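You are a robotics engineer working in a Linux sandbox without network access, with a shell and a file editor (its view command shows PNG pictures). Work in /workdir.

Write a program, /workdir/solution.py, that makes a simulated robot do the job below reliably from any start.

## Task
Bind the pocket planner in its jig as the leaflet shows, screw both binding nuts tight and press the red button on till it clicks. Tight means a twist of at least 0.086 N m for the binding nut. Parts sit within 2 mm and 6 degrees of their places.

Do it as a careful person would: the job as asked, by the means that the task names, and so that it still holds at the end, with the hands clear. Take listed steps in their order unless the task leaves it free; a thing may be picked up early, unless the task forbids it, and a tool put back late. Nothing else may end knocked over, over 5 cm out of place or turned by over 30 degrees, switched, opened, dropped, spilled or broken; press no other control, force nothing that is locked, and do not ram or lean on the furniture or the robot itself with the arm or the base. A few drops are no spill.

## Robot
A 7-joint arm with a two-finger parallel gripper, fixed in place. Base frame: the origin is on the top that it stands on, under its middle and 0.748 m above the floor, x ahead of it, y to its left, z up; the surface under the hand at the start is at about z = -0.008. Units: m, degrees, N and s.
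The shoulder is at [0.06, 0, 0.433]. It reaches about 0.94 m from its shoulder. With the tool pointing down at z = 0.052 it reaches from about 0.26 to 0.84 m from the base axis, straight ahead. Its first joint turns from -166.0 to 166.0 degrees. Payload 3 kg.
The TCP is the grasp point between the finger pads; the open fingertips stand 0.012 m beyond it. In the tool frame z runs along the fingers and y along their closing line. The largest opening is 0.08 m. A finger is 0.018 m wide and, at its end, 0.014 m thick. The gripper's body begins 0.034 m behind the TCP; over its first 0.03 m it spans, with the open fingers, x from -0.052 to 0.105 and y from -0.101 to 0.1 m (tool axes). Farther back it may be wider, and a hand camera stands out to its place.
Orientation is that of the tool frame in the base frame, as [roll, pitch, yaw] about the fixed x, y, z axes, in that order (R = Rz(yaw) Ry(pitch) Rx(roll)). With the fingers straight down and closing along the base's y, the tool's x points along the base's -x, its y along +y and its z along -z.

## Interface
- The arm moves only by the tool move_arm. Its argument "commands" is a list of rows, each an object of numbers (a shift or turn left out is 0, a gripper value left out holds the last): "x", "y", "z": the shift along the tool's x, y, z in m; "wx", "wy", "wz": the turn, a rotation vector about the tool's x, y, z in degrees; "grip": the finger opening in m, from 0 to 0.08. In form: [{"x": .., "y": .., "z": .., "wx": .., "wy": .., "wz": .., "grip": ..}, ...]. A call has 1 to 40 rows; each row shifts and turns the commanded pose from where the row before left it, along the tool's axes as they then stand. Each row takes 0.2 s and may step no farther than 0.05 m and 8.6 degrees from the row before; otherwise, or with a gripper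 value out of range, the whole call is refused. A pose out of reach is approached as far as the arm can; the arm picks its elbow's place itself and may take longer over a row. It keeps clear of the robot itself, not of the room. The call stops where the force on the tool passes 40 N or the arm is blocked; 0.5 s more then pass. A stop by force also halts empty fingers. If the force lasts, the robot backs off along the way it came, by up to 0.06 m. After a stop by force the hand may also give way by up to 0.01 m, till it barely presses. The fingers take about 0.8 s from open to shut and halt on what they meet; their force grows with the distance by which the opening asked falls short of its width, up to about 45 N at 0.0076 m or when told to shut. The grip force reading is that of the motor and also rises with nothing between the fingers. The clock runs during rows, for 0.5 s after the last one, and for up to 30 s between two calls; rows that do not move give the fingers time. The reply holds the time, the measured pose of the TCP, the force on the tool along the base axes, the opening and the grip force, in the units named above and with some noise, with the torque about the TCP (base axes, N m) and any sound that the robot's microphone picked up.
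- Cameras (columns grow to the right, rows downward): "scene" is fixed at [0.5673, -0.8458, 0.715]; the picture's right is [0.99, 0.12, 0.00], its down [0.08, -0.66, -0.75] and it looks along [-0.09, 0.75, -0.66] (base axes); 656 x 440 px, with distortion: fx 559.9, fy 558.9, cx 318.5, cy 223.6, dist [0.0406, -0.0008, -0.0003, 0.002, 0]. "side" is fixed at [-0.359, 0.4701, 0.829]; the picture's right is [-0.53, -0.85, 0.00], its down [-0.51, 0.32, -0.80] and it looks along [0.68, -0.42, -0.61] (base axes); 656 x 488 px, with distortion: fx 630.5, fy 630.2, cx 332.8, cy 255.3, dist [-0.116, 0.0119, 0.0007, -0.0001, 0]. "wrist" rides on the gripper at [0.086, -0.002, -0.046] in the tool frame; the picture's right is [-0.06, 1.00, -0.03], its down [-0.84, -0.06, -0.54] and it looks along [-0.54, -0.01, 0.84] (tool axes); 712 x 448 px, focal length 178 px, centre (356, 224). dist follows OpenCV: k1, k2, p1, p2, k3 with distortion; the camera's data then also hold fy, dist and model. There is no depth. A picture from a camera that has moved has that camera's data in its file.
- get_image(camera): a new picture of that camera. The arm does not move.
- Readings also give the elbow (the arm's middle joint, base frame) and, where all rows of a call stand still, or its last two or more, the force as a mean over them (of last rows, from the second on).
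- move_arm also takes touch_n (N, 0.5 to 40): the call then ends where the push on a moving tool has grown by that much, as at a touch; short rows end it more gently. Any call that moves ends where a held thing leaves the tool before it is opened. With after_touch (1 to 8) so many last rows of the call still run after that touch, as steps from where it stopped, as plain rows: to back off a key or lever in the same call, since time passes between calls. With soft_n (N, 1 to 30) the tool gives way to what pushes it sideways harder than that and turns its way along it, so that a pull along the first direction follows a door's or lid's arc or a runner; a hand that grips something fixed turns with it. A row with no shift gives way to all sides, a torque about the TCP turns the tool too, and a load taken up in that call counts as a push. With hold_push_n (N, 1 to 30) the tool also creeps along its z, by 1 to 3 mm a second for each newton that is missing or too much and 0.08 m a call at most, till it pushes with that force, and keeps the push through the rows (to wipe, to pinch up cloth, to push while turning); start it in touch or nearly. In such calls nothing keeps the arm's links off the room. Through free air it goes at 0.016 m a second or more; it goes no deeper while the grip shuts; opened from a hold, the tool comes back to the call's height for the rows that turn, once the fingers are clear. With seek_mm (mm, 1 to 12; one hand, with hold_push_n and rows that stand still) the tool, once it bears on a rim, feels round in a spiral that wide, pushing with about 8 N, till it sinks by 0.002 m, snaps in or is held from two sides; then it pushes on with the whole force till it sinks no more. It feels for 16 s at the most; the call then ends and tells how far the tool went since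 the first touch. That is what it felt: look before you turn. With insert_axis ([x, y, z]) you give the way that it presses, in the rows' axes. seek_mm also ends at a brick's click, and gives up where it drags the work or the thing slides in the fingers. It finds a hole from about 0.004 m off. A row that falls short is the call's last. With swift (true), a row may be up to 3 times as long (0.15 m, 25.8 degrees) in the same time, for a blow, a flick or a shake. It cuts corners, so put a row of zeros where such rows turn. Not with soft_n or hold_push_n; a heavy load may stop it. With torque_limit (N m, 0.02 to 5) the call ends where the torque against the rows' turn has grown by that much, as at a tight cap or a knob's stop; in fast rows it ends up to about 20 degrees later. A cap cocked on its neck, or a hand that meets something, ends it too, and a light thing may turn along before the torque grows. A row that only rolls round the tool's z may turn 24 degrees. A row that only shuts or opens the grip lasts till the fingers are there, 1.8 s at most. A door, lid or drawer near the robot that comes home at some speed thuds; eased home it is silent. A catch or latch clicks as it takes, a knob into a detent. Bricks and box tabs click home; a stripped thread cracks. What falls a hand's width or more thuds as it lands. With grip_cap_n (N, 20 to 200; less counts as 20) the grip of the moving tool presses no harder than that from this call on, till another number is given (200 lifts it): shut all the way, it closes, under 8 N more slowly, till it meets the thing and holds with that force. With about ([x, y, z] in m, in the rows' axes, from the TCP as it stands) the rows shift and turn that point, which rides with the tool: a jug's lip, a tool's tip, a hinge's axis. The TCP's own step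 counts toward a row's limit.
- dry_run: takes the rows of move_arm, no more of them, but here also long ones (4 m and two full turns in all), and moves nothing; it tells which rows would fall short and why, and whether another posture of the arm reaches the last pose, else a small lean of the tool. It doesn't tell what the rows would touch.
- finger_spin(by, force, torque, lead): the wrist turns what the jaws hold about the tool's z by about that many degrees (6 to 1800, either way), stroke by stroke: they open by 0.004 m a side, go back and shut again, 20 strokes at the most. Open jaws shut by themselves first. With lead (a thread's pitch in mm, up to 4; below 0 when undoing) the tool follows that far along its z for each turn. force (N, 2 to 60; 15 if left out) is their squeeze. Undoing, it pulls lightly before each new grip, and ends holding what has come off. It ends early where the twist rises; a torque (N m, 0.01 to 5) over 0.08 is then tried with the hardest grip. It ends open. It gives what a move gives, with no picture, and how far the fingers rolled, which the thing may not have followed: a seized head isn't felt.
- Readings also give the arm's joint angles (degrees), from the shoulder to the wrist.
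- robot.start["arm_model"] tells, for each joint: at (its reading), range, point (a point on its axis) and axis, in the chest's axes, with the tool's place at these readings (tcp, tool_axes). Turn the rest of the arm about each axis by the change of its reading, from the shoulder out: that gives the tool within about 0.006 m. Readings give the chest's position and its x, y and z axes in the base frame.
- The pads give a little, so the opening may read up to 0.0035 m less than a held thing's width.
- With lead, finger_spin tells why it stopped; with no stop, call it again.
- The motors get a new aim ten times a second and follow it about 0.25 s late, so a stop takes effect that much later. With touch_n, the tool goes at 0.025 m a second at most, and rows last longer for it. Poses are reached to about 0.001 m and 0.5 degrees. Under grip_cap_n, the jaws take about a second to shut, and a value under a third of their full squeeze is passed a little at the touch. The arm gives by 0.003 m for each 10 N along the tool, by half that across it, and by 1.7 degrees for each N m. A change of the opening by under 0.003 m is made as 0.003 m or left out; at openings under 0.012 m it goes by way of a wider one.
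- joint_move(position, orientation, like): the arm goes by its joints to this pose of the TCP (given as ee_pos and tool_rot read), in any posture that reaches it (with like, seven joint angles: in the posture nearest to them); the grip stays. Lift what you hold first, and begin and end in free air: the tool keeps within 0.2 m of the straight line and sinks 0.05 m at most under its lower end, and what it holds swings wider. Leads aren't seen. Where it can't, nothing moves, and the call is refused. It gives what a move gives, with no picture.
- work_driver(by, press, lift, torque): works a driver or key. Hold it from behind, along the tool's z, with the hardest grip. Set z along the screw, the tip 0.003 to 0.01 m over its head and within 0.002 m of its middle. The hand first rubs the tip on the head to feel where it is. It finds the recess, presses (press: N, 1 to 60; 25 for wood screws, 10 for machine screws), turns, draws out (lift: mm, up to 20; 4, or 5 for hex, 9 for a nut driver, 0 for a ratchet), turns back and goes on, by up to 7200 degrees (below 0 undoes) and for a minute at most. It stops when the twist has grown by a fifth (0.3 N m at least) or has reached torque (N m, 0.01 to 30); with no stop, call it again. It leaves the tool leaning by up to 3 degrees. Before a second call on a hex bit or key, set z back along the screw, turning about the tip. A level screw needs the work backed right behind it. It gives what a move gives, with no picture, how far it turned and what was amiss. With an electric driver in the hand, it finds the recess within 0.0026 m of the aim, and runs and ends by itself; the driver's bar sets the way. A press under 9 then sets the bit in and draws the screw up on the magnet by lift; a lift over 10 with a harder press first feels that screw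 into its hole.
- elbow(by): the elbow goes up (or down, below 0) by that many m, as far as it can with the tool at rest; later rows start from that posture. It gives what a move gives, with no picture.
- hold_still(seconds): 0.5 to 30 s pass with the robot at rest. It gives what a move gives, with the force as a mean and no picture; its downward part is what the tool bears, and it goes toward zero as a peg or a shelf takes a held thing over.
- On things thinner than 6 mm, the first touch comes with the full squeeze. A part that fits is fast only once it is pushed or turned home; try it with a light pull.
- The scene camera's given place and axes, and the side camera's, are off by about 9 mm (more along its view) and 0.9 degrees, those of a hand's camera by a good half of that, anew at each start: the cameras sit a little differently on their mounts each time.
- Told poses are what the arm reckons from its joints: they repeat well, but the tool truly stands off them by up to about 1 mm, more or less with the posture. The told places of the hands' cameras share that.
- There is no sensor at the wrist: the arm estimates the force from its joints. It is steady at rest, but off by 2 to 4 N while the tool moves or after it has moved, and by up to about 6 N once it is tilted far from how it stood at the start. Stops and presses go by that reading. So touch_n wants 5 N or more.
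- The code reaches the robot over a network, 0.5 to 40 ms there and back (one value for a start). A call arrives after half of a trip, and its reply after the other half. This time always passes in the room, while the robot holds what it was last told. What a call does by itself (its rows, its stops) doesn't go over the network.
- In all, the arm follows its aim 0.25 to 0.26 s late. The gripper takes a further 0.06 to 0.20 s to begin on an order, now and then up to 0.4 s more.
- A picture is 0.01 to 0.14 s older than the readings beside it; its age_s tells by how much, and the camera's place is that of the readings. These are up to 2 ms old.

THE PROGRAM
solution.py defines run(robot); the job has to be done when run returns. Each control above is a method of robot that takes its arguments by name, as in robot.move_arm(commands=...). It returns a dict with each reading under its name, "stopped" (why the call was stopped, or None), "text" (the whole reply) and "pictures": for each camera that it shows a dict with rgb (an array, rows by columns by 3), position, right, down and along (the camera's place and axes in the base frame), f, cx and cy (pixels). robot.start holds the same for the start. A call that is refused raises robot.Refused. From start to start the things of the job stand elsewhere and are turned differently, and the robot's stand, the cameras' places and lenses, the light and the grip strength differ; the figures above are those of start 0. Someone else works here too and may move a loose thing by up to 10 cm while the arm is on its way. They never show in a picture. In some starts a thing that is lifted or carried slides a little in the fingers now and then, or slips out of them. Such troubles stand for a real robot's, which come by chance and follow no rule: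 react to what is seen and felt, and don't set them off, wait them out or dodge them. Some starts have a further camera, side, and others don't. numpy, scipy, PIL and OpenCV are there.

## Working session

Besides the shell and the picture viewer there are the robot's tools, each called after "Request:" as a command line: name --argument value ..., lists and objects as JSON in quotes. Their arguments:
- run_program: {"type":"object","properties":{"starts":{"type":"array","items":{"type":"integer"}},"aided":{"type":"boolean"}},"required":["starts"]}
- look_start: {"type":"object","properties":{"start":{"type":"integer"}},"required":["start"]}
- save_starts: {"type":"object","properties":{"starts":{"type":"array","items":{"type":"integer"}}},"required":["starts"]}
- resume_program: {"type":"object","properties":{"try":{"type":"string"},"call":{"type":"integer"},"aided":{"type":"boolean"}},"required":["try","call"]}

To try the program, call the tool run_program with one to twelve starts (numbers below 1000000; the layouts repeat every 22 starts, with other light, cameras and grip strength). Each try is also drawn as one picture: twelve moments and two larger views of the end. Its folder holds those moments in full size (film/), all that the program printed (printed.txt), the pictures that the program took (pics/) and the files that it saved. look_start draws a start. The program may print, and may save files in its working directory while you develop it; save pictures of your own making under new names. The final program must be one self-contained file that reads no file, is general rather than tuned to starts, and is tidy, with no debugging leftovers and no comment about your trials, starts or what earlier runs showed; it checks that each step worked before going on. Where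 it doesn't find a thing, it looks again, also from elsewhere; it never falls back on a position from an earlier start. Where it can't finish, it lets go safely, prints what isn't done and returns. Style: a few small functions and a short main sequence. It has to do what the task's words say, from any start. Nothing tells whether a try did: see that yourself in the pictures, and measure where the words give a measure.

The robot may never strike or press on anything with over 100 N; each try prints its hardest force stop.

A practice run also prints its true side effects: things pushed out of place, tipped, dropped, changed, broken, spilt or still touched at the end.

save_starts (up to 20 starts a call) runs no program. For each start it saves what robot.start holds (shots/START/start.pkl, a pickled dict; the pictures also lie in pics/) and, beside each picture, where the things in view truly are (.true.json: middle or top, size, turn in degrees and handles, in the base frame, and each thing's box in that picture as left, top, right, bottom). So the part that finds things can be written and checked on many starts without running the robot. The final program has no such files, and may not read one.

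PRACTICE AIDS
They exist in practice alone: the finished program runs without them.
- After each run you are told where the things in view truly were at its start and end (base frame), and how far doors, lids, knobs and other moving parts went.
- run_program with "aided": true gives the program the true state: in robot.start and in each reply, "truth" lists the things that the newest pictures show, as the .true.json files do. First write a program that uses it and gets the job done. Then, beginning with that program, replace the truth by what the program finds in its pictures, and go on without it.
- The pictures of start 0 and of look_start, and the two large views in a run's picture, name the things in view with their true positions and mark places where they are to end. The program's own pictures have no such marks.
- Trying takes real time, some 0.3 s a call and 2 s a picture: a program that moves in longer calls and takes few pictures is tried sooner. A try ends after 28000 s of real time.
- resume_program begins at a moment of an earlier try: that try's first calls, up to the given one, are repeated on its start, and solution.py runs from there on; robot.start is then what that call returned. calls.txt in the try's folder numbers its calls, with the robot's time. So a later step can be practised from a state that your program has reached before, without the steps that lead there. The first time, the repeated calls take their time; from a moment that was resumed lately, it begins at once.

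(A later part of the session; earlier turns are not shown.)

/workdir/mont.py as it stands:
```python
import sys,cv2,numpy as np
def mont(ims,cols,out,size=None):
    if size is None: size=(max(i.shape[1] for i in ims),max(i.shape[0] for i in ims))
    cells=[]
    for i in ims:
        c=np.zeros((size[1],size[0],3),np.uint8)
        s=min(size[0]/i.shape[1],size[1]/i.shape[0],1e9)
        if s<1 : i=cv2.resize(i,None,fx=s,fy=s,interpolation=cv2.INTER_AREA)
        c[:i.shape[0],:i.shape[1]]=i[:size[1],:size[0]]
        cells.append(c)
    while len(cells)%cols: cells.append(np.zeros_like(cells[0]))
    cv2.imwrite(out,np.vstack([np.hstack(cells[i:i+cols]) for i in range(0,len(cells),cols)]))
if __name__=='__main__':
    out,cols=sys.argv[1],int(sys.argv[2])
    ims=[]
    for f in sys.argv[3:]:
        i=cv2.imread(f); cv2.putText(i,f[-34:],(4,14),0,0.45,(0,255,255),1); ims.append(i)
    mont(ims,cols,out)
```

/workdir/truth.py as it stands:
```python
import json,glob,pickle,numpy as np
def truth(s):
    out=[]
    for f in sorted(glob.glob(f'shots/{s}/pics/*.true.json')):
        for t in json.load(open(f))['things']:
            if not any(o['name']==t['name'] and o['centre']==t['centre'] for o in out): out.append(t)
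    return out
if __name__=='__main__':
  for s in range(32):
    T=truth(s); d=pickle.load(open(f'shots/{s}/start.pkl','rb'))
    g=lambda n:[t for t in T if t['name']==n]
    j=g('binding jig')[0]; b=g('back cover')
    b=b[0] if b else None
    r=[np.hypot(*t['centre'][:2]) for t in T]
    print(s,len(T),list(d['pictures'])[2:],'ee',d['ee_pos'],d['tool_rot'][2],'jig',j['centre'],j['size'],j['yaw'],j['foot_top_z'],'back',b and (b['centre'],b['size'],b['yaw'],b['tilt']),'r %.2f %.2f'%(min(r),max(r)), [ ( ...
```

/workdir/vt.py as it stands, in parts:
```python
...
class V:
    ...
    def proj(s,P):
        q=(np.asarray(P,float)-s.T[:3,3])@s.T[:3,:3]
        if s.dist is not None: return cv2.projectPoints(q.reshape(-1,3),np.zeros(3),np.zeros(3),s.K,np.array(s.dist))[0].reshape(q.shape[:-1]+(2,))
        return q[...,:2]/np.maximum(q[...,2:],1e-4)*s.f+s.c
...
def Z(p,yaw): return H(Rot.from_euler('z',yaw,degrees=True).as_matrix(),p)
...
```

```bash
cd /workdir; head -5 runs/005_start6/printed.txt | cut -c1-330; ls runs/005_start6/film; python3 mont.py tmp/a.png 2 $(ls runs/005_start6/film/* | sed -n 2,3p) $(ls runs/005_start6/pics/*wrist.png | sed -n 2,3p)
```

```text
go6 [-0.6  0.1  0. ] [ 0.1 -0.  -0.1] None F [-0.8, -2.0, 2.2] op 0.0801 0.0 t 3.3
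go8 [-0.8 33.2 -0.1] [ 3.  -0.3 -5.4] stopped in row 9: the force on the tool passed its limit at 242 N (the readings are from after the stop); the commanded pose is now the measured one F [2.0, -0.3, 2.0] op 0.0801 0.0 t 5.5
go14 [-54.8  19.2   1.4] [ 2.3  0.1 -5.5] None F [0.2, -1.7, 3.8] op 0.0801 0.1 t 8.9
go5 [-43.3  17.5   0.5] [ 2.6 -0.1 -5.7] None F [0.3, 0.0, 2.8] op 0.0801 0.1 t 10.9
[28.5, -6.9, 33.2, 163.6, 35.7, 43.5, 23.0]
00_0s.png
01_6s.png
02_11s.png
03_22s.png
04_30s.png
05_38s.png
06_43s.png
07_52s.png
08_57s.png
09_69s.png
10_69s.png
11_69s.png
```

View /workdir/tmp/a.png

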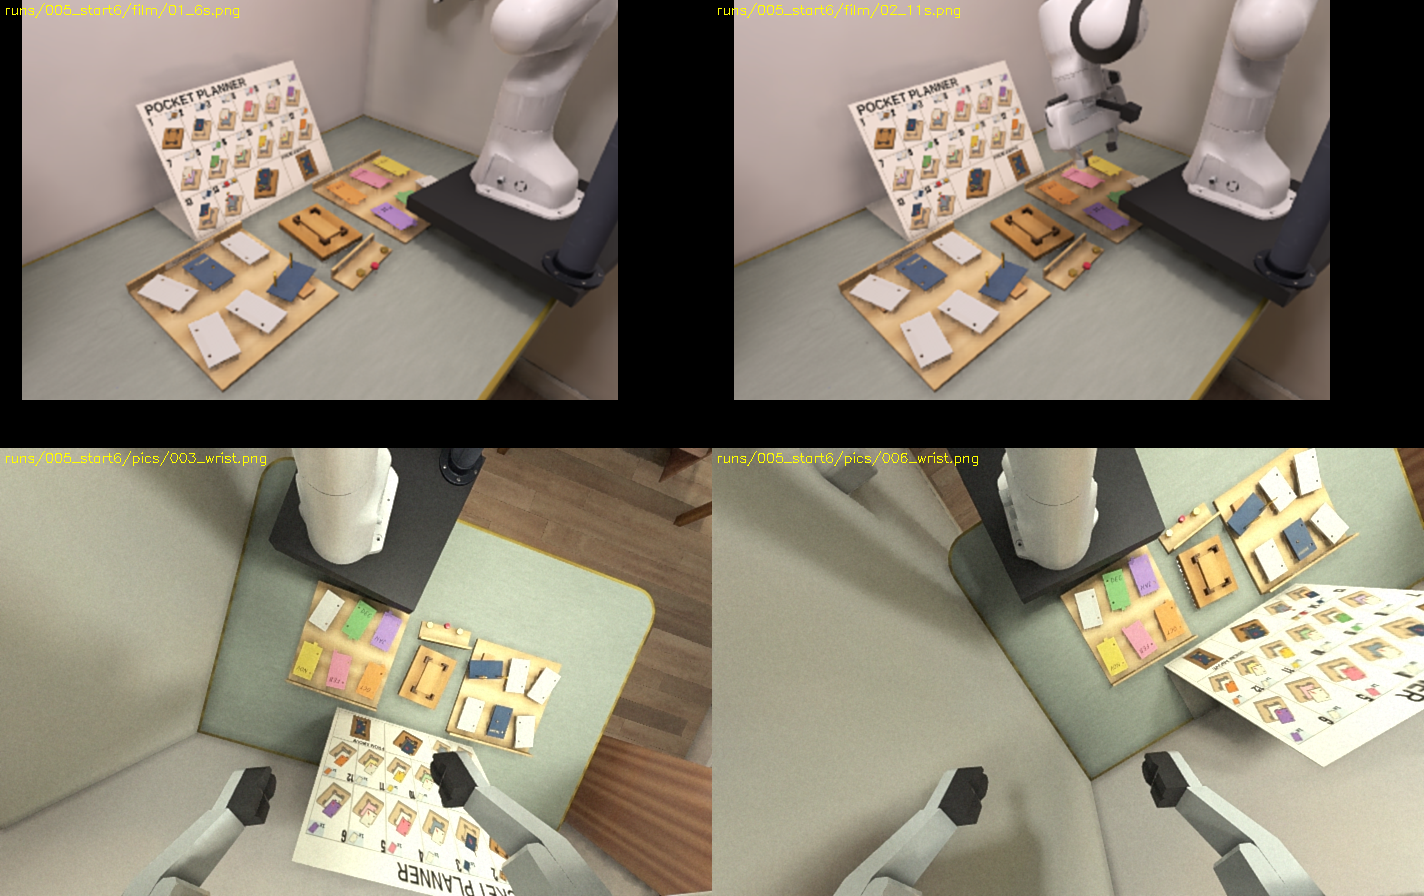

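```bash
cd /workdir
cat > o3.py <<'E'
from vt import *
from mont import mont
from truth import truth
rows=[]
for s in(9,20):
    L=pickle.load(open(f'runs/005_start{s}/log.pkl','rb'))
    j=[t for t in truth(s) if 'jig' in t['name']][0];T=Z(j['centre'],j['yaw'])
    for l in L[5:9]:
        v=V(l[1]['pictures']['wrist']);u=v.proj(j['centre']).astype(int)
        rows.append(cv2.resize(v.rgb[max(u[1]-170,0):u[1]+90,u[0]-170:u[0]+170,::-1],None,fx=1.2,fy=1.2))
mont(rows,4,'tmp/a1.png')
L=pickle.load(open(f'runs/005_start6/log.pkl','rb'))
a=pickle.load(open('shots/7/start.pkl','rb'))['pictures']['wrist']['rgb'][...,::-1]
mont([a,pickle.load(open(f'runs/005_start19/log.pkl','rb'))[10][1]['pictures']['wrist']['rgb'][...,::-1]],2,'tmp/a2.png')
mont([cv2.imread('tmp/a1.png'),cv2.imread('tmp/a2.png')],1,'tmp/a.png')
E
python3 o3.py
```

```text
(no output)
```

View /workdir/tmp/a.png

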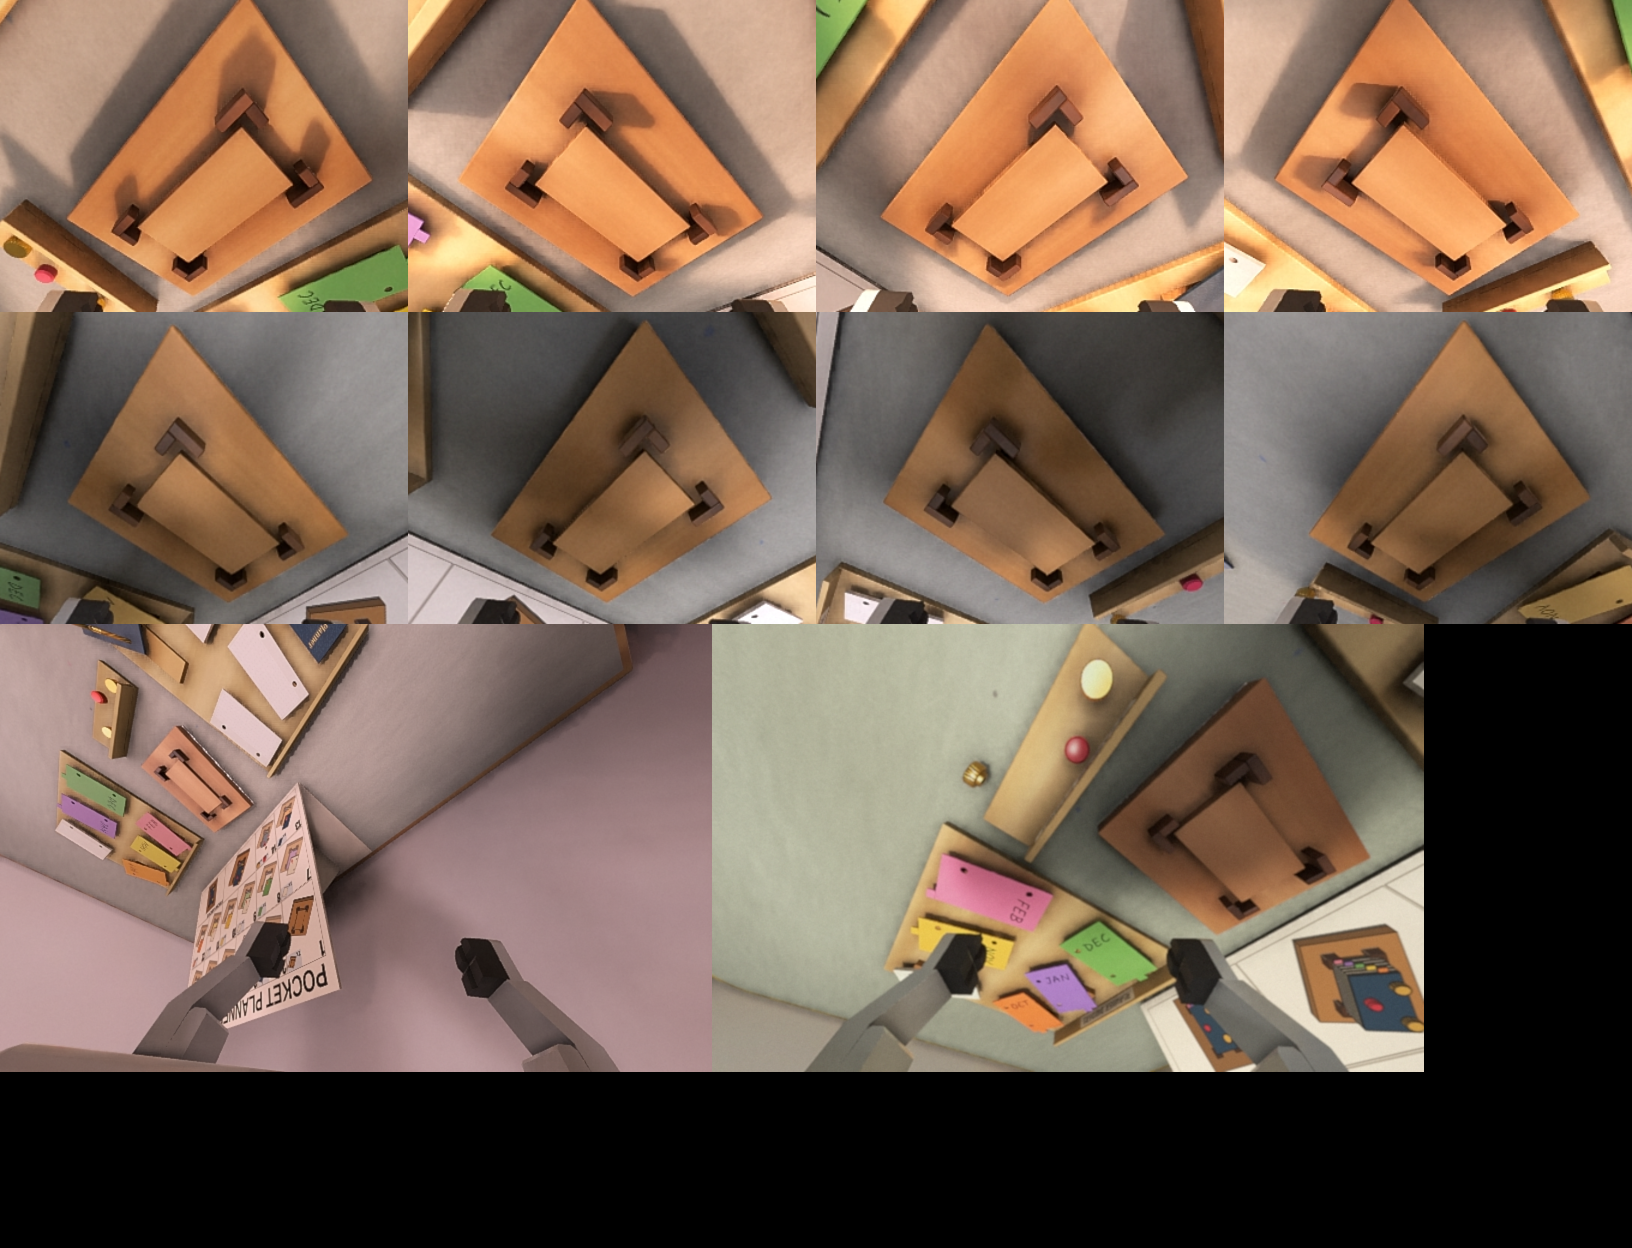

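```bash
cd /workdir && ls && cat vt.py && cat ef.py && cat exp_base.py
```

```text
ba0.py
crop.py
d1.py
ef.py
ef2.py
exp_base.py
m1.py
m2.py
m2b.py
m3.py
mont.py
o1.py
o2.py
o3.py
pics
runs
shots
solution.py
start0
tmp
truth.py
vt.py
"""offline vision tools"""
import numpy as np, cv2, pickle
from scipy.spatial.transform import Rotation as Rot
from scipy.optimize import least_squares
np.set_printoptions(suppress=True,linewidth=170,precision=4)
def H(R,p):
    T=np.eye(4);T[:3,:3]=R;T[:3,3]=p;return T
def orth(M):
    u,_,v=np.linalg.svd(M);return u@v
def camT(p): return H(orth(np.c_[p['right'],p['down'],p['along']]),p['position'])
def toolT(r): return H(Rot.from_euler('xyz',r['tool_rot'],degrees=True).as_matrix(),r['ee_pos'])
def D(x): return H(Rot.from_rotvec(x[3:6]).as_matrix(),x[:3])
class V:
    def __init__(s,p,x=np.zeros(6)):
        s.p=p;s.rgb=p['rgb'];s.f=p['f'];s.c=np.array([p['cx'],p['cy']],float);s.T0=camT(p);s.T=s.T0@D(x)
        s.K=np.array([[s.f,0,s.c[0]],[0,p.get('fy',s.f),s.c[1]],[0,0,1]]);s.dist=p.get('dist')
        if s.dist is None: s.c-=.5
    def proj(s,P):
        q=(np.asarray(P,float)-s.T[:3,3])@s.T[:3,:3]
        if s.dist is not None: return cv2.projectPoints(q.reshape(-1,3),np.zeros(3),np.zeros(3),s.K,np.array(s.dist))[0].reshape(q.shape[:-1]+(2,))
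        return q[...,:2]/np.maximum(q[...,2:],1e-4)*s.f+s.c
    def ray(s,uv):
        uv=np.asarray(uv,float)
        n=(uv-s.c)/s.f if s.dist is None else cv2.undistortPoints(uv.reshape(-1,1,2),s.K,np.array(s.dist)).reshape(uv.shape)
        d=np.concatenate([n,np.ones(n.shape[:-1]+(1,))],-1)@s.T[:3,:3].T
        return d/np.linalg.norm(d,axis=-1,keepdims=True)
    def onz(s,uv,z):
        d=s.ray(uv);return s.T[:3,3]+d*((z-s.T[2,3])/d[...,2:])
    def ortho(s,T,hx,hy,res):
        X,Y=np.meshgrid(np.arange(-hx,hx+1e-9,res),np.arange(hy,-hy-1e-9,-res))
        P=np.stack([X,Y,0*X],-1)@T[:3,:3].T+T[:3,3]
        m=s.proj(P).astype(np.float32)
        return cv2.remap(s.rgb,m[...,0],m[...,1],cv2.INTER_CUBIC),P
def tri(vs,uvs):
    A=0;b=0
    for v,u in zip(vs,uvs):
        d=v.ray(u);M=np.eye(3)-np.outer(d,d);A=A+M;b=b+M@v.T[:3,3]
    return np.linalg.solve(A,b)
def Z(p,yaw): return H(Rot.from_euler('z',yaw,degrees=True).as_matrix(),p)
def save(f,im): cv2.imwrite(f,np.ascontiguousarray(im[...,::-1]) if im.ndim==3 else im)
from vt import *
def seg(a,b,step=2.,trim=1.):
    a,b=np.array(a,float),np.array(b,float);L=np.linalg.norm(b-a);t=(b-a)/L
    n=step if isinstance(step,int) else max(2,int(L/step))
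    u=np.linspace(trim,L-trim,n)[:,None]
    return np.c_[a+u*t,np.tile(t,(n,1))]
def rim(x0,x1,y0,y1,z,nx,ny,trim=1.):
    c=[(x0,y0,z),(x1,y0,z),(x1,y1,z),(x0,y1,z)]
    return np.vstack([seg(c[i],c[(i+1)%4],(nx,ny)[i%2],trim) for i in range(4)])
def ring(x,y,z,r,n=16):
    a=np.arange(n)*2*np.pi/n
    return np.c_[x+r*np.cos(a),y+r*np.sin(a),z+0*a,-np.sin(a),np.cos(a),0*a]
def hidden(P,eye,boxes):
    d=eye-P; d=np.where(abs(d)<1e-9,1e-9,d); h=np.zeros(len(P),bool)
    for lo,hi in boxes:
        a,b=(np.array(lo)-P)/d,(np.array(hi)-P)/d
        t0,t1=np.minimum(a,b).max(1),np.maximum(a,b).min(1)
        h|=(t1>np.maximum(t0,.004))&(t0<1)
    return h
def search(v,P,T,reach,thr=3):
    if not hasattr(v,'img'): v.img=cv2.GaussianBlur(v.rgb.astype(np.float32),(0,0),.6)
    uv=v.proj(P);t=v.proj(P+T*1e-4)-uv;t/=np.linalg.norm(t,axis=1,keepdims=True)+1e-12;n=np.c_[-t[:,1],t[:,0]]
    u=np.arange(-reach-1,reach+1.01,.5)
    pr=0
    for k in(-1,0,1):
        m=(uv[:,None]+n[:,None]*u[None,:,None]+k*t[:,None]).astype(np.float32)
        pr=pr+cv2.remap(v.img,m[...,0],m[...,1],cv2.INTER_CUBIC)/3
    g=np.linalg.norm(pr[:,2:]-pr[:,:-2],axis=2)
    a,b,c=g[:,:-2],g[:,1:-1],g[:,2:];uu=u[2:-2]
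    sc=np.where((b>=a)&(b>c)&(b>thr),np.sqrt(b)*np.exp(-.5*(uu/reach)**2),0)
    k=sc.argmax(1);i=np.arange(len(k))
    off=uu[k]+.25*(a[i,k]-c[i,k])/np.minimum(a[i,k]-2*b[i,k]+c[i,k],-1e-6)
    h,w=v.rgb.shape[:2];m=reach+3
    ok=(sc.max(1)>0)&(uv[:,0]>m)&(uv[:,0]<w-m)&(uv[:,1]>m)&(uv[:,1]<h-m)
    return uv+n*off[:,None],n,ok
def draw(v,Ps,k=2,col=(0,255,0),im=None):
    if im is None: im=cv2.resize(v.rgb[...,::-1],None,fx=k,fy=k,interpolation=cv2.INTER_CUBIC)
    for u in v.proj(Ps):
        if abs(u).max()<3000: cv2.circle(im,tuple(np.round(((u+.5)*k-.5)*16).astype(int)),12,col,-1,cv2.LINE_AA,4)
    return im
import numpy as np, pickle
from scipy.spatial.transform import Rotation as Rot
np.set_printoptions(suppress=True,linewidth=200)
LOG=[]
def pose(r): return np.array(r['ee_pos']), Rot.from_euler('xyz',r['tool_rot'],degrees=True).as_matrix()
def down(yaw,lean=0,roll=0):
    c,s=np.cos(np.radians(yaw)),np.sin(np.radians(yaw))
    return np.array([[c,s,0],[s,-c,0],[0,0,-1.]])@Rot.from_euler('yx',[lean,roll],degrees=True).as_matrix()
class A:
    def __init__(s,robot):
        s.r=robot; s.last=robot.start; s.p,s.R=pose(s.last); s.truth=robot.start.get('truth')
    def rep(s,tag):
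        q,Q=pose(s.last)
        print(tag,np.round((q-s.p)*1e3,1),np.round(Rot.from_matrix(s.R.T@Q).as_rotvec(degrees=True),1),s.last['stopped'],'F',s.last['ft_force'],'op',s.last['opening'],s.last['gripper_force'],'t',s.last['clock'])
    def go(s,p,R=None,still=0,step=.04,quiet=False,**k):
        R=s.R if R is None else R
        p=np.array(p); w=Rot.from_matrix(s.R.T@R).as_rotvec(degrees=True)
        n=int(max(1,np.ceil(np.linalg.norm(p-s.p)/step),np.ceil(np.linalg.norm(w)/8)))
        rows=[];Rc=s.R
        for i in range(n):
            d=Rc.T@(p-s.p)/n
            rows.append(dict(x=d[0],y=d[1],z=d[2],wx=w[0]/n,wy=w[1]/n,wz=w[2]/n))
            Rc=Rc@Rot.from_rotvec(w/n,degrees=True).as_matrix()
        s.last=s.r.move_arm(commands=rows+[dict(x=0)]*still,**k); s.p,s.R=p,R
        if not quiet: s.rep('go%d'%n)
    def grip(s,w,**k):
        s.last=s.r.move_arm(commands=[dict(grip=w)],**k); s.rep('grip %.4f'%w)
    def hold(s,t=.5):
        s.last=s.r.hold_still(seconds=t); s.rep(' hold')
    def pic(s,cam='wrist',tag=''):
        r=s.r.get_image(camera=cam); s.truth=r.get('truth')
        LOG.append((s.last,r,tag))
    def g(s,n,near=None):
        c=[t for t in s.truth if t['name']==n] or [t for t in s.r.start['truth'] if t['name']==n]
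        near=s.p if near is None else near
        return min(c,key=lambda t:np.linalg.norm(np.array(t['centre'])-near))
```

```bash
cd /workdir && cat ba0.py && cat m1.py && cat m2.py && cat d1.py && cat truth.py && cat solution.py
```

```text
from vt import *
L=pickle.load(open('runs/003_start15/log.pkl','rb'))
L=[(a,b['pictures']['wrist']) for a,b in L if 'wrist' in b['pictures']]
print({k:v for k,v in L[0][1].items() if k!='rgb'})
for a,p in L[:8]:
    M=np.linalg.inv(toolT(a))@camT(p); print(M[:3,3]*1e3,Rot.from_matrix(M[:3,:3]).as_rotvec(degrees=True),p['age_s'])
vs=[V(p) for a,p in L]
sift=cv2.SIFT_create(contrastThreshold=0.02,enable_precise_upscale=True)
F=[sift.detectAndCompute(cv2.cvtColor(v.rgb,cv2.COLOR_RGB2GRAY),None) for v in vs]
def epi(a,b,ua,ub):
    da,db=a.ray(ua),b.ray(ub);t=b.T[:3,3]-a.T[:3,3]
    na,nb=np.cross(t,da),np.cross(t,db)
    return (na*db).sum(1)/np.sqrt((na**2).sum(1)+(nb**2).sum(1))*a.f
pairs=[]
for i in range(len(vs)):
  for j in range(i):
    m=[a for a,b in cv2.BFMatcher().knnMatch(F[i][1],F[j][1],k=2) if a.distance<.7*b.distance and F[i][0][a.queryIdx].size<8]
    if len(m)<5: continue
    ua=np.array([F[i][0][a.queryIdx].pt for a in m]);ub=np.array([F[j][0][a.trainIdx].pt for a in m])
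    k=(np.linalg.norm(ua-ub,axis=1)>3)&(abs(epi(vs[i],vs[j],ua,ub))<10)
    if k.sum()>4: pairs.append((i,j,ua[k],ub[k]))
print(len(pairs),sum(len(p[2]) for p in pairs))
def res(x):
    for v in vs:
        v.T=v.T0@D(x)
        if len(x)>6: v.f=v.p['f']*(1+x[6]); v.c=np.array([355.5,223.5])+x[7:9]*100
    return np.concatenate([epi(vs[i],vs[j],a,b) for i,j,a,b in pairs]+[x[:3]/.005*.2])
for n in (9,6):
    for v in vs: v.f=v.p['f'];v.c=np.array([355.5,223.5])
    r=least_squares(res,np.zeros(n),loss='cauchy',f_scale=.3,x_scale=.01)
    print(r.x[:3]*1e3,np.degrees(r.x[3:6]),r.x[6:],np.median(abs(r.fun)))
np.save('tmp/x15.npy',r.x)
from ef import *
L=pickle.load(open('runs/004_start15/log.pkl','rb'))
x0=np.load('tmp/x15.npy')
vs=[V(l[1]['pictures']['wrist'],x0) for l in L[:13]]
tools=[toolT(l[0]) for l in L[:13]]
names='x y z yaw s bw bedw bedl zbed zg gx gy gt glx gly bias'.split()
p0=np.array([535,-38,18,-42,1.046,60,24,46,8,15,28.6,50.6,5,17,38,0.])
def model(p):
    d=dict(zip(names,p));g=lambda k:d[k]
    E=[rim(-g('bw'),g('bw'),-80,80,0,40,50),rim(-g('bedw'),g('bedw'),-g('bedl'),g('bedl'),g('zbed'),16,30)]
    B=[((-g('bedw'),-g('bedl'),0),(g('bedw'),g('bedl'),g('zbed')))]
    for sx in(1,-1):
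        for sy in(1,-1):
            for xs,ys,nx,ny in(((g('gx'),g('gx')+g('gt')),(g('gly'),g('gy')+g('gt')),3,10),((g('glx'),g('gx')),(g('gy'),g('gy')+g('gt')),8,3)):
                xs=sorted(sx*np.array(xs));ys=sorted(sy*np.array(ys))
                E.append(rim(*xs,*ys,g('zg'),nx,ny));B.append(((xs[0],ys[0],0),(xs[1],ys[1],g('zg'))))
    E=np.vstack(E);T=Z(p[:3]/1e3,p[3]);k=g('s')/1e3
    return E,B,T,k,E[:,:3]*k@T[:3,:3].T+T[:3,3]
def run(p,x,free,perview):
  dv=np.zeros((len(vs),6))
  for reach in(5,3,2,1.5,1.5):
    E,B,T,k,P=model(p);obs=[]
    for v,tl,e in zip(vs,tools,dv):
        v.T=v.T0@D(x)@D(e)
        q,n,ok=search(v,P,E[:,3:]@T[:3,:3].T,reach)
        ok&=~hidden(E[:,:3],(v.T[:3,3]-T[:3,3])@T[:3,:3]/k,B)
        loc=lambda a:(a-tl[:3,3])@tl[:3,:3]*1e3
        ok&=~hidden(loc(P),loc(v.T[:3,3]),[((-12,37,-60),(12,70,14)),((-12,-70,-60),(12,-37,14))])
        obs.append((q[ok],n[ok],ok))
    def res(z):
        pp=p.copy();pp[free]=z[6:6+len(free)];P=model(pp)[4];r=[]
        e=z[6+len(free):].reshape(-1,6) if perview else dv
        for v,(q,n,ok),ee in zip(vs,obs,e):
            v.T=v.T0@D(z[:6]/1e3)@D(ee/1e3);r.append(((v.proj(P[ok])-q)*n).sum(1)+pp[-1])
        return np.concatenate(r+[np.repeat((e*[1,1,1,.3,.3,.3]).ravel()*.1,4)])
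    r=least_squares(res,np.r_[x*1e3,p[free],dv.ravel()*1e3 if perview else []],loss='cauchy',f_scale=.3,max_nfev=12)
    x=r.x[:6]/1e3;p=p.copy();p[free]=r.x[6:6+len(free)]
    if perview: dv=r.x[6+len(free):].reshape(-1,6)/1e3
  print(x[:3]*1e3,np.degrees(x[3:]),np.median(abs(r.fun)),len(r.fun));print({a:round(float(b),3) for a,b in zip(names,p)})
  if perview: print(np.round(np.c_[dv[:,:3]*1e3,np.degrees(dv[:,3:])],2))
  return p,x,obs
p,x,obs=run(p0,x0,list(range(16)),False)
np.save('tmp/x15b.npy',x)
p,x,obs=run(p,x,list(range(16)),True)
cv2.imwrite('tmp/a.png',np.vstack([draw(vs[i],model(p)[4][obs[i][2]],3)[0:900,300:1900] for i in (4,6)]))
from ef import *
import sys
L=pickle.load(open('runs/004_start15/log.pkl','rb'))
idx=list(range(14))+[19,23,24]
x0=np.load('tmp/x15b.npy')
vs=[V(L[i][1]['pictures']['wrist'],x0) for i in idx]
tools=[toolT(L[i][0]) for i in idx]
s0=1.046
S=[([475,79,20.5],147,4),([408,155,20.5],150,4),([650.5,-150.6,18],-36,1.6),([713.6,-204.2,18],-23,1.6),([548.4,-274.1,18],120,1.6),([296,49,19.5],134,3),([349,-36,19.5],126,3)]
names='s w hx hy hr bias f cx cy tp tc'.split()
g0=np.array([s0,28,19,30,3.2,0,0,0,0,4,3.])
def world(g,q,i,eye):
    T=H(Rot.from_euler('xyz',q[3:],degrees=True).as_matrix(),q[:3]/1e3);k=g[0]/1e3
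    th={4:g[9],3:g[10]}.get(S[i][2],1.6)
    top=rim(-g[1],g[1],-50,50,0,14,25,2);bot=top-[0,0,th,0,0,0]
    E=np.vstack([top,bot,ring(-g[2],g[3],0,g[4])*[1,1,1,-1,-1,1],ring(-g[2],-g[3],0,g[4])*[1,1,1,-1,-1,1]])
    return E,E[:,:3]*k@T[:3,:3].T+T[:3,3],T,k,len(top)
def run(g,Q,x,dv,free,perview):
  for reach in(3,2,1.5):
    obs=[]
    for j,(v,tl) in enumerate(zip(vs,tools)):
      v.T=v.T0@D(x)@D(dv[j])
      for i in range(len(S)):
        if idx[j]>20 and i==0: continue
        E,P,T,k,N=world(g,Q[i],i,None);eye=(v.T[:3,3]-T[:3,3])@T[:3,:3]/k
        if np.linalg.norm(eye)>260 or eye[2]/np.linalg.norm(eye)<.45: continue
        q,n,ok=search(v,P,E[:,3:]@T[:3,:3].T,reach)
        out=np.c_[E[:N,4],-E[:N,3]];facing=((eye-E[:N,:3])[:,:2]*out).sum(1)>0
        wd=abs(((v.proj(P[:N])-v.proj(P[N:2*N]))*n[:N]).sum(1))
        ok[:N]&=~facing|(wd>3)|(wd<.4);ok[N:2*N]&=facing&(wd>3)
        if i==6: ok[2*N:]=False
        loc=lambda a:(a-tl[:3,3])@tl[:3,:3]*1e3
        ok&=~hidden(loc(P),loc(v.T[:3,3]),[((-12,31,-60),(12,70,14)),((-12,-70,-60),(12,-31,14))])
        if ok.sum()>20: obs.append((j,i,q[ok],n[ok],ok))
    def un(z):
        gg=g.copy();gg[free]=z[6:6+len(free)];o=6+len(free)
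        return z[:6]/1e3,gg,z[o:o+Q.size].reshape(-1,6),(z[o+Q.size:].reshape(-1,6)/1e3 if perview else dv)
    def res(z):
        xx,gg,QQ,e=un(z)
        for v,ee in zip(vs,e): v.T=v.T0@D(xx)@D(ee);v.f=v.p['f']+gg[6];v.c=np.array([355.5,223.5])+gg[7:9]
        Ps=[world(gg,QQ[i],i,None)[1] for i in range(len(S))]
        return np.concatenate([((vs[j].proj(Ps[i][ok])-q)*n).sum(1)+gg[5] for j,i,q,n,ok in obs]+[np.repeat((e*1e3*[1,1,1,.3,.3,.3]).ravel()*.2,4)])
    r=least_squares(res,np.r_[x*1e3,g[free],Q.ravel(),dv.ravel()*1e3 if perview else []],loss='cauchy',f_scale=.3,max_nfev=8,x_scale='jac')
    x,g,Q,dv=un(r.x)
  print(x[:3]*1e3,np.degrees(x[3:]),np.median(abs(r.fun)),len(r.fun));print({a:round(float(b),3) for a,b in zip(names,g)})
  if perview: print(np.round(Q,2));print(np.round(np.c_[dv[:,:3]*1e3,np.degrees(dv[:,3:])],2))
  return g,Q,x,dv
Q=np.array([np.r_[a,0,0,b] for a,b,c in S],float)
o=run(g0,Q,x0,np.zeros((len(vs),6)),[0,1,2,3,4,5,9,10],False)
o=run(*o,list(range(11)),False)
o=run(*o,list(range(11)),True)
pickle.dump((o,idx),open('tmp/m2.pkl','wb'))
from vt import *
from truth import truth
import time
def patches(v):
    rgb=cv2.GaussianBlur(v.rgb.astype(np.float32),(0,0),.8)
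    lg=np.log(rgb+25); lum=lg.mean(2,keepdims=True)
    out=[]
    for w,ths in((1,(.025,.04,.065,.1)),(.25,(.015,.025,.04))):
        f=lg-lum+w*lum*.6
        g=np.sqrt((cv2.Sobel(f,-1,1,0)**2+cv2.Sobel(f,-1,0,1)**2).sum(2))/8
        for t in ths:
            n,lab,st,_=cv2.connectedComponentsWithStats(cv2.morphologyEx((g<t).astype(np.uint8),cv2.MORPH_OPEN,np.ones((3,3))),connectivity=4)
            for i in np.nonzero(st[:,4]>60)[0][1:]:
                x,y,w_,h,_=st[i]
                if x==0 or y==0 or x+w_==lab.shape[1] or y+h==lab.shape[0]: continue
                m=(lab[y:y+h,x:x+w_]==i)
                c=cv2.findContours(cv2.dilate(np.pad(m.astype(np.uint8),2),cv2.getStructuringElement(cv2.MORPH_ELLIPSE,(5,5))),cv2.RETR_EXTERNAL,cv2.CHAIN_APPROX_SIMPLE)[0][0][:,0]+[x-2,y-2]
                out.append((c,np.median(v.rgb[y:y+h,x:x+w_][m],0),(w,t)))
    return out
def rects(v,z,W,L,ps):
    o=[]
    for c,col,t in ps:
        if v.ray(c)[:,2].max()>-.25: continue
        P=(v.onz(c,z)[:,:2]*1e3).astype(np.float32)
        (x,y),(a,b),ang=cv2.minAreaRect(P)
        if a>b: a,b,ang=b,a,ang+90
        if .78<a/W<1.25 and .78<b/L<1.25 and cv2.contourArea(cv2.convexHull(P))>.84*a*b: o.append((x/1e3,y/1e3,ang,a,b,col,t))
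    return o
if __name__=='__main__':
  cols={};from collections import Counter;C=Counter()
  for s in range(32):
    d=pickle.load(open(f'shots/{s}/start.pkl','rb'));T=truth(s);line=''
    for cam in('wrist','scene'):
        v=V(d['pictures'][cam]);t0=time.time();ps=patches(v)
        R=rects(v,.014,56,102,ps);J=rects(v,.016,120,160,ps)
        hit=0;used=set()
        for t in T:
            if t['size'][1]<.05 or 'jig' in t['name']: continue
            m=[i for i,r in enumerate(R) if np.hypot(r[0]-t['centre'][0],r[1]-t['centre'][1])<(.025 if cam=='wrist' else .04)]
            used|=set(m);hit+=bool(m)
            for i in m: C[R[i][6]]+=1
            if m and cam=='wrist': cols.setdefault(t['name'],[]).append(R[m[0]][5])
        j=[t for t in T if 'jig' in t['name']][0]['centre']
        jm=[r for r in J if np.hypot(r[0]-j[0],r[1]-j[1])<.04]
        if cam=='wrist':
            for i,r in enumerate(R):
                if i not in used: cols.setdefault('other',[]).append(r[5])
        line+=f' {cam} sheets {hit:2d} extra {len(R)-len(used):2d} jig {len(jm)}/{len(J)} |'
    print(s,line,end='\n' if s%2 else '')
  print(C)
  for k,c in cols.items():
    h=cv2.cvtColor((np.array(c)[None]/255).astype(np.float32),cv2.COLOR_RGB2HSV)[0]
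    hh=(h[:,0]-5)%360+5
    print(k,len(c),np.percentile(hh,[0,10,50,90,100]).round(),np.percentile(h[:,1],[0,10,50,90,100]).round(2),np.percentile(h[:,2],[0,50,100]).round(2))
import json,glob,pickle,numpy as np
def truth(s):
    out=[]
    for f in sorted(glob.glob(f'shots/{s}/pics/*.true.json')):
        for t in json.load(open(f))['things']:
            if not any(o['name']==t['name'] and o['centre']==t['centre'] for o in out): out.append(t)
    return out
if __name__=='__main__':
  for s in range(32):
    T=truth(s); d=pickle.load(open(f'shots/{s}/start.pkl','rb'))
    g=lambda n:[t for t in T if t['name']==n]
    j=g('binding jig')[0]; b=g('back cover')
    b=b[0] if b else None
    r=[np.hypot(*t['centre'][:2]) for t in T]
    print(s,len(T),list(d['pictures'])[2:],'ee',d['ee_pos'],d['tool_rot'][2],'jig',j['centre'],j['size'],j['yaw'],j['foot_top_z'],'back',b and (b['centre'],b['size'],b['yaw'],b['tilt']),'r %.2f %.2f'%(min(r),max(r)), [ (t['name'],t['tilt']) for t in T if t['tilt'] and t['name']!='back cover'])
import numpy as np, pickle
from scipy.spatial.transform import Rotation as Rot
np.set_printoptions(suppress=True,linewidth=200)
LOG=[]
def pose(r): return np.array(r['ee_pos']), Rot.from_euler('xyz',r['tool_rot'],degrees=True).as_matrix()
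def down(yaw,lean=0,roll=0):
    c,s=np.cos(np.radians(yaw)),np.sin(np.radians(yaw))
    return np.array([[c,s,0],[s,-c,0],[0,0,-1.]])@Rot.from_euler('yx',[lean,roll],degrees=True).as_matrix()
class A:
    def __init__(s,robot):
        s.r=robot; s.last=robot.start; s.p,s.R=pose(s.last); s.truth=robot.start.get('truth')
    def rep(s,tag):
        q,Q=pose(s.last)
        print(tag,np.round((q-s.p)*1e3,1),np.round(Rot.from_matrix(s.R.T@Q).as_rotvec(degrees=True),1),s.last['stopped'],'F',s.last['ft_force'],'op',s.last['opening'],s.last['gripper_force'],'t',s.last['clock'])
    def go(s,p,R=None,still=0,step=.04,quiet=False,**k):
        R=s.R if R is None else R
        p=np.array(p); w=Rot.from_matrix(s.R.T@R).as_rotvec(degrees=True)
        n=int(max(1,np.ceil(np.linalg.norm(p-s.p)/step),np.ceil(np.linalg.norm(w)/8)))
        rows=[];Rc=s.R
        for i in range(n):
            d=Rc.T@(p-s.p)/n
            rows.append(dict(x=d[0],y=d[1],z=d[2],wx=w[0]/n,wy=w[1]/n,wz=w[2]/n))
            Rc=Rc@Rot.from_rotvec(w/n,degrees=True).as_matrix()
        s.last=s.r.move_arm(commands=rows+[dict(x=0)]*still,**k); s.p,s.R=p,R
        if not quiet: s.rep('go%d'%n)
    def grip(s,w,**k):
        s.last=s.r.move_arm(commands=[dict(grip=w)],**k); s.rep('grip %.4f'%w)
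    def hold(s,t=.5):
        s.last=s.r.hold_still(seconds=t); s.rep(' hold')
    def pic(s,cam='wrist',tag=''):
        r=s.r.get_image(camera=cam); s.truth=r.get('truth')
        LOG.append((s.last,r,tag))
    def g(s,n,near=None):
        c=[t for t in s.truth if t['name']==n] or [t for t in s.r.start['truth'] if t['name']==n]
        near=s.p if near is None else near
        return min(c,key=lambda t:np.linalg.norm(np.array(t['centre'])-near))
def rows(a,pts):
    out=[];p=a.p;yaw=0
    for q,y in pts:
        d=a.R.T@(q-p);out.append(dict(x=d[0],y=d[1],z=d[2],wz=y-yaw));p=q;yaw=y
    a.last=a.r.move_arm(commands=out);a.p=p
def run(robot):
    a=A(robot)
    a.go([*a.p[:2],.42],quiet=True)
    az0=np.degrees(np.arctan2(a.p[1],a.p[0]-.06))
    for az in np.sign(az0)*np.array([28,-28]):
        u=np.radians(az); a.go([.06+.33*np.cos(u),.33*np.sin(u),.42],down(az+180,25),still=2); a.pic(tag='over')
    j=a.g('binding jig'); c=np.array(j['centre']); y0=j['yaw']-90
    if np.dot(down(y0)[:,0],np.array(a.g('cover button')['centre'])-c)<0: y0+=180
    R0=down(y0); x,y=R0[:,0],R0[:,1]
    sg=np.sign(np.dot(y,c))
    a.go(c+[0,0,.36]+.03*x,down(y0,20))
    for side in(-.1,.2,0):
        a.go(c+[0,0,.2]+.05*x+sg*side*y,down(y0,25),still=2); a.pic(tag='mid'); print(a.last['joint angles'])
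    a.go(c+[0,0,.09],down(y0),still=2)
    q=list(a.last['joint angles']);print(q)
    for q7 in(100,10,-80,-170):
        R=down(y0-(q7-q[6]))
        a.last=robot.joint_move(position=list(a.p),orientation=list(Rot.from_matrix(R).as_euler('xyz',degrees=True)),like=q[:6]+[q7]);a.R=R;a.rep('jm');print(a.last['joint angles'])
        a.hold();print(a.last['joint angles']);a.pic(tag='spin')
    R=down(y0);a.last=robot.joint_move(position=list(a.p),orientation=list(Rot.from_matrix(R).as_euler('xyz',degrees=True)),like=q);a.R=R
    c=np.array(a.g('binding jig')['centre'])
    a.go(c+[0,0,.06]-.07*x,R,still=2);a.pic(tag='jig')
    for k in range(3):
        a.go(c+[0,0,.07]-.07*x,down(y0+5),quiet=True)
        t=c+[0,0,.06]; a.go(t,R,still=2)
        if k==0: rows(a,[(t+.003*.72**i*(-1)**i*np.array([1,1,1.]),1.5*.72**i*(-1)**i) for i in range(8)]+[(t,0)]);a.rep('  zigzag')
        if k==1: rows(a,[(t+.002*(1-i/18)*np.array([np.cos(i*np.pi/2),np.sin(i*np.pi/2),0]),(1-i/18)*np.sin(i*np.pi/2)) for i in range(16)]+[(t,0)]);a.rep('  spiral')
        if k==2:
            for i in range(5):
                a.go(a.p+(t-pose(a.last)[0]),quiet=True);print('   integ',np.round((pose(a.last)[0]-t)*1e3,1))
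        for i in range(3):
            a.go(a.p-[0,0,.002],quiet=True);print('   down',np.round((pose(a.last)[0]-t)*1e3,1))
    for n in('cover button','back cover'):
        p=np.array(a.g(n)['centre']);p[2]=.01
        yaw=np.degrees(np.arctan2(p[1],p[0]-.06))+180;R=down(yaw)
        a.go([*a.p[:2],.12],quiet=True)
        a.go(p+[0,0,.1]-.07*R[:,0],R,still=2);a.pic(tag=n)
    a.pic('scene')
    pickle.dump(LOG,open('log.pkl','wb'))
```

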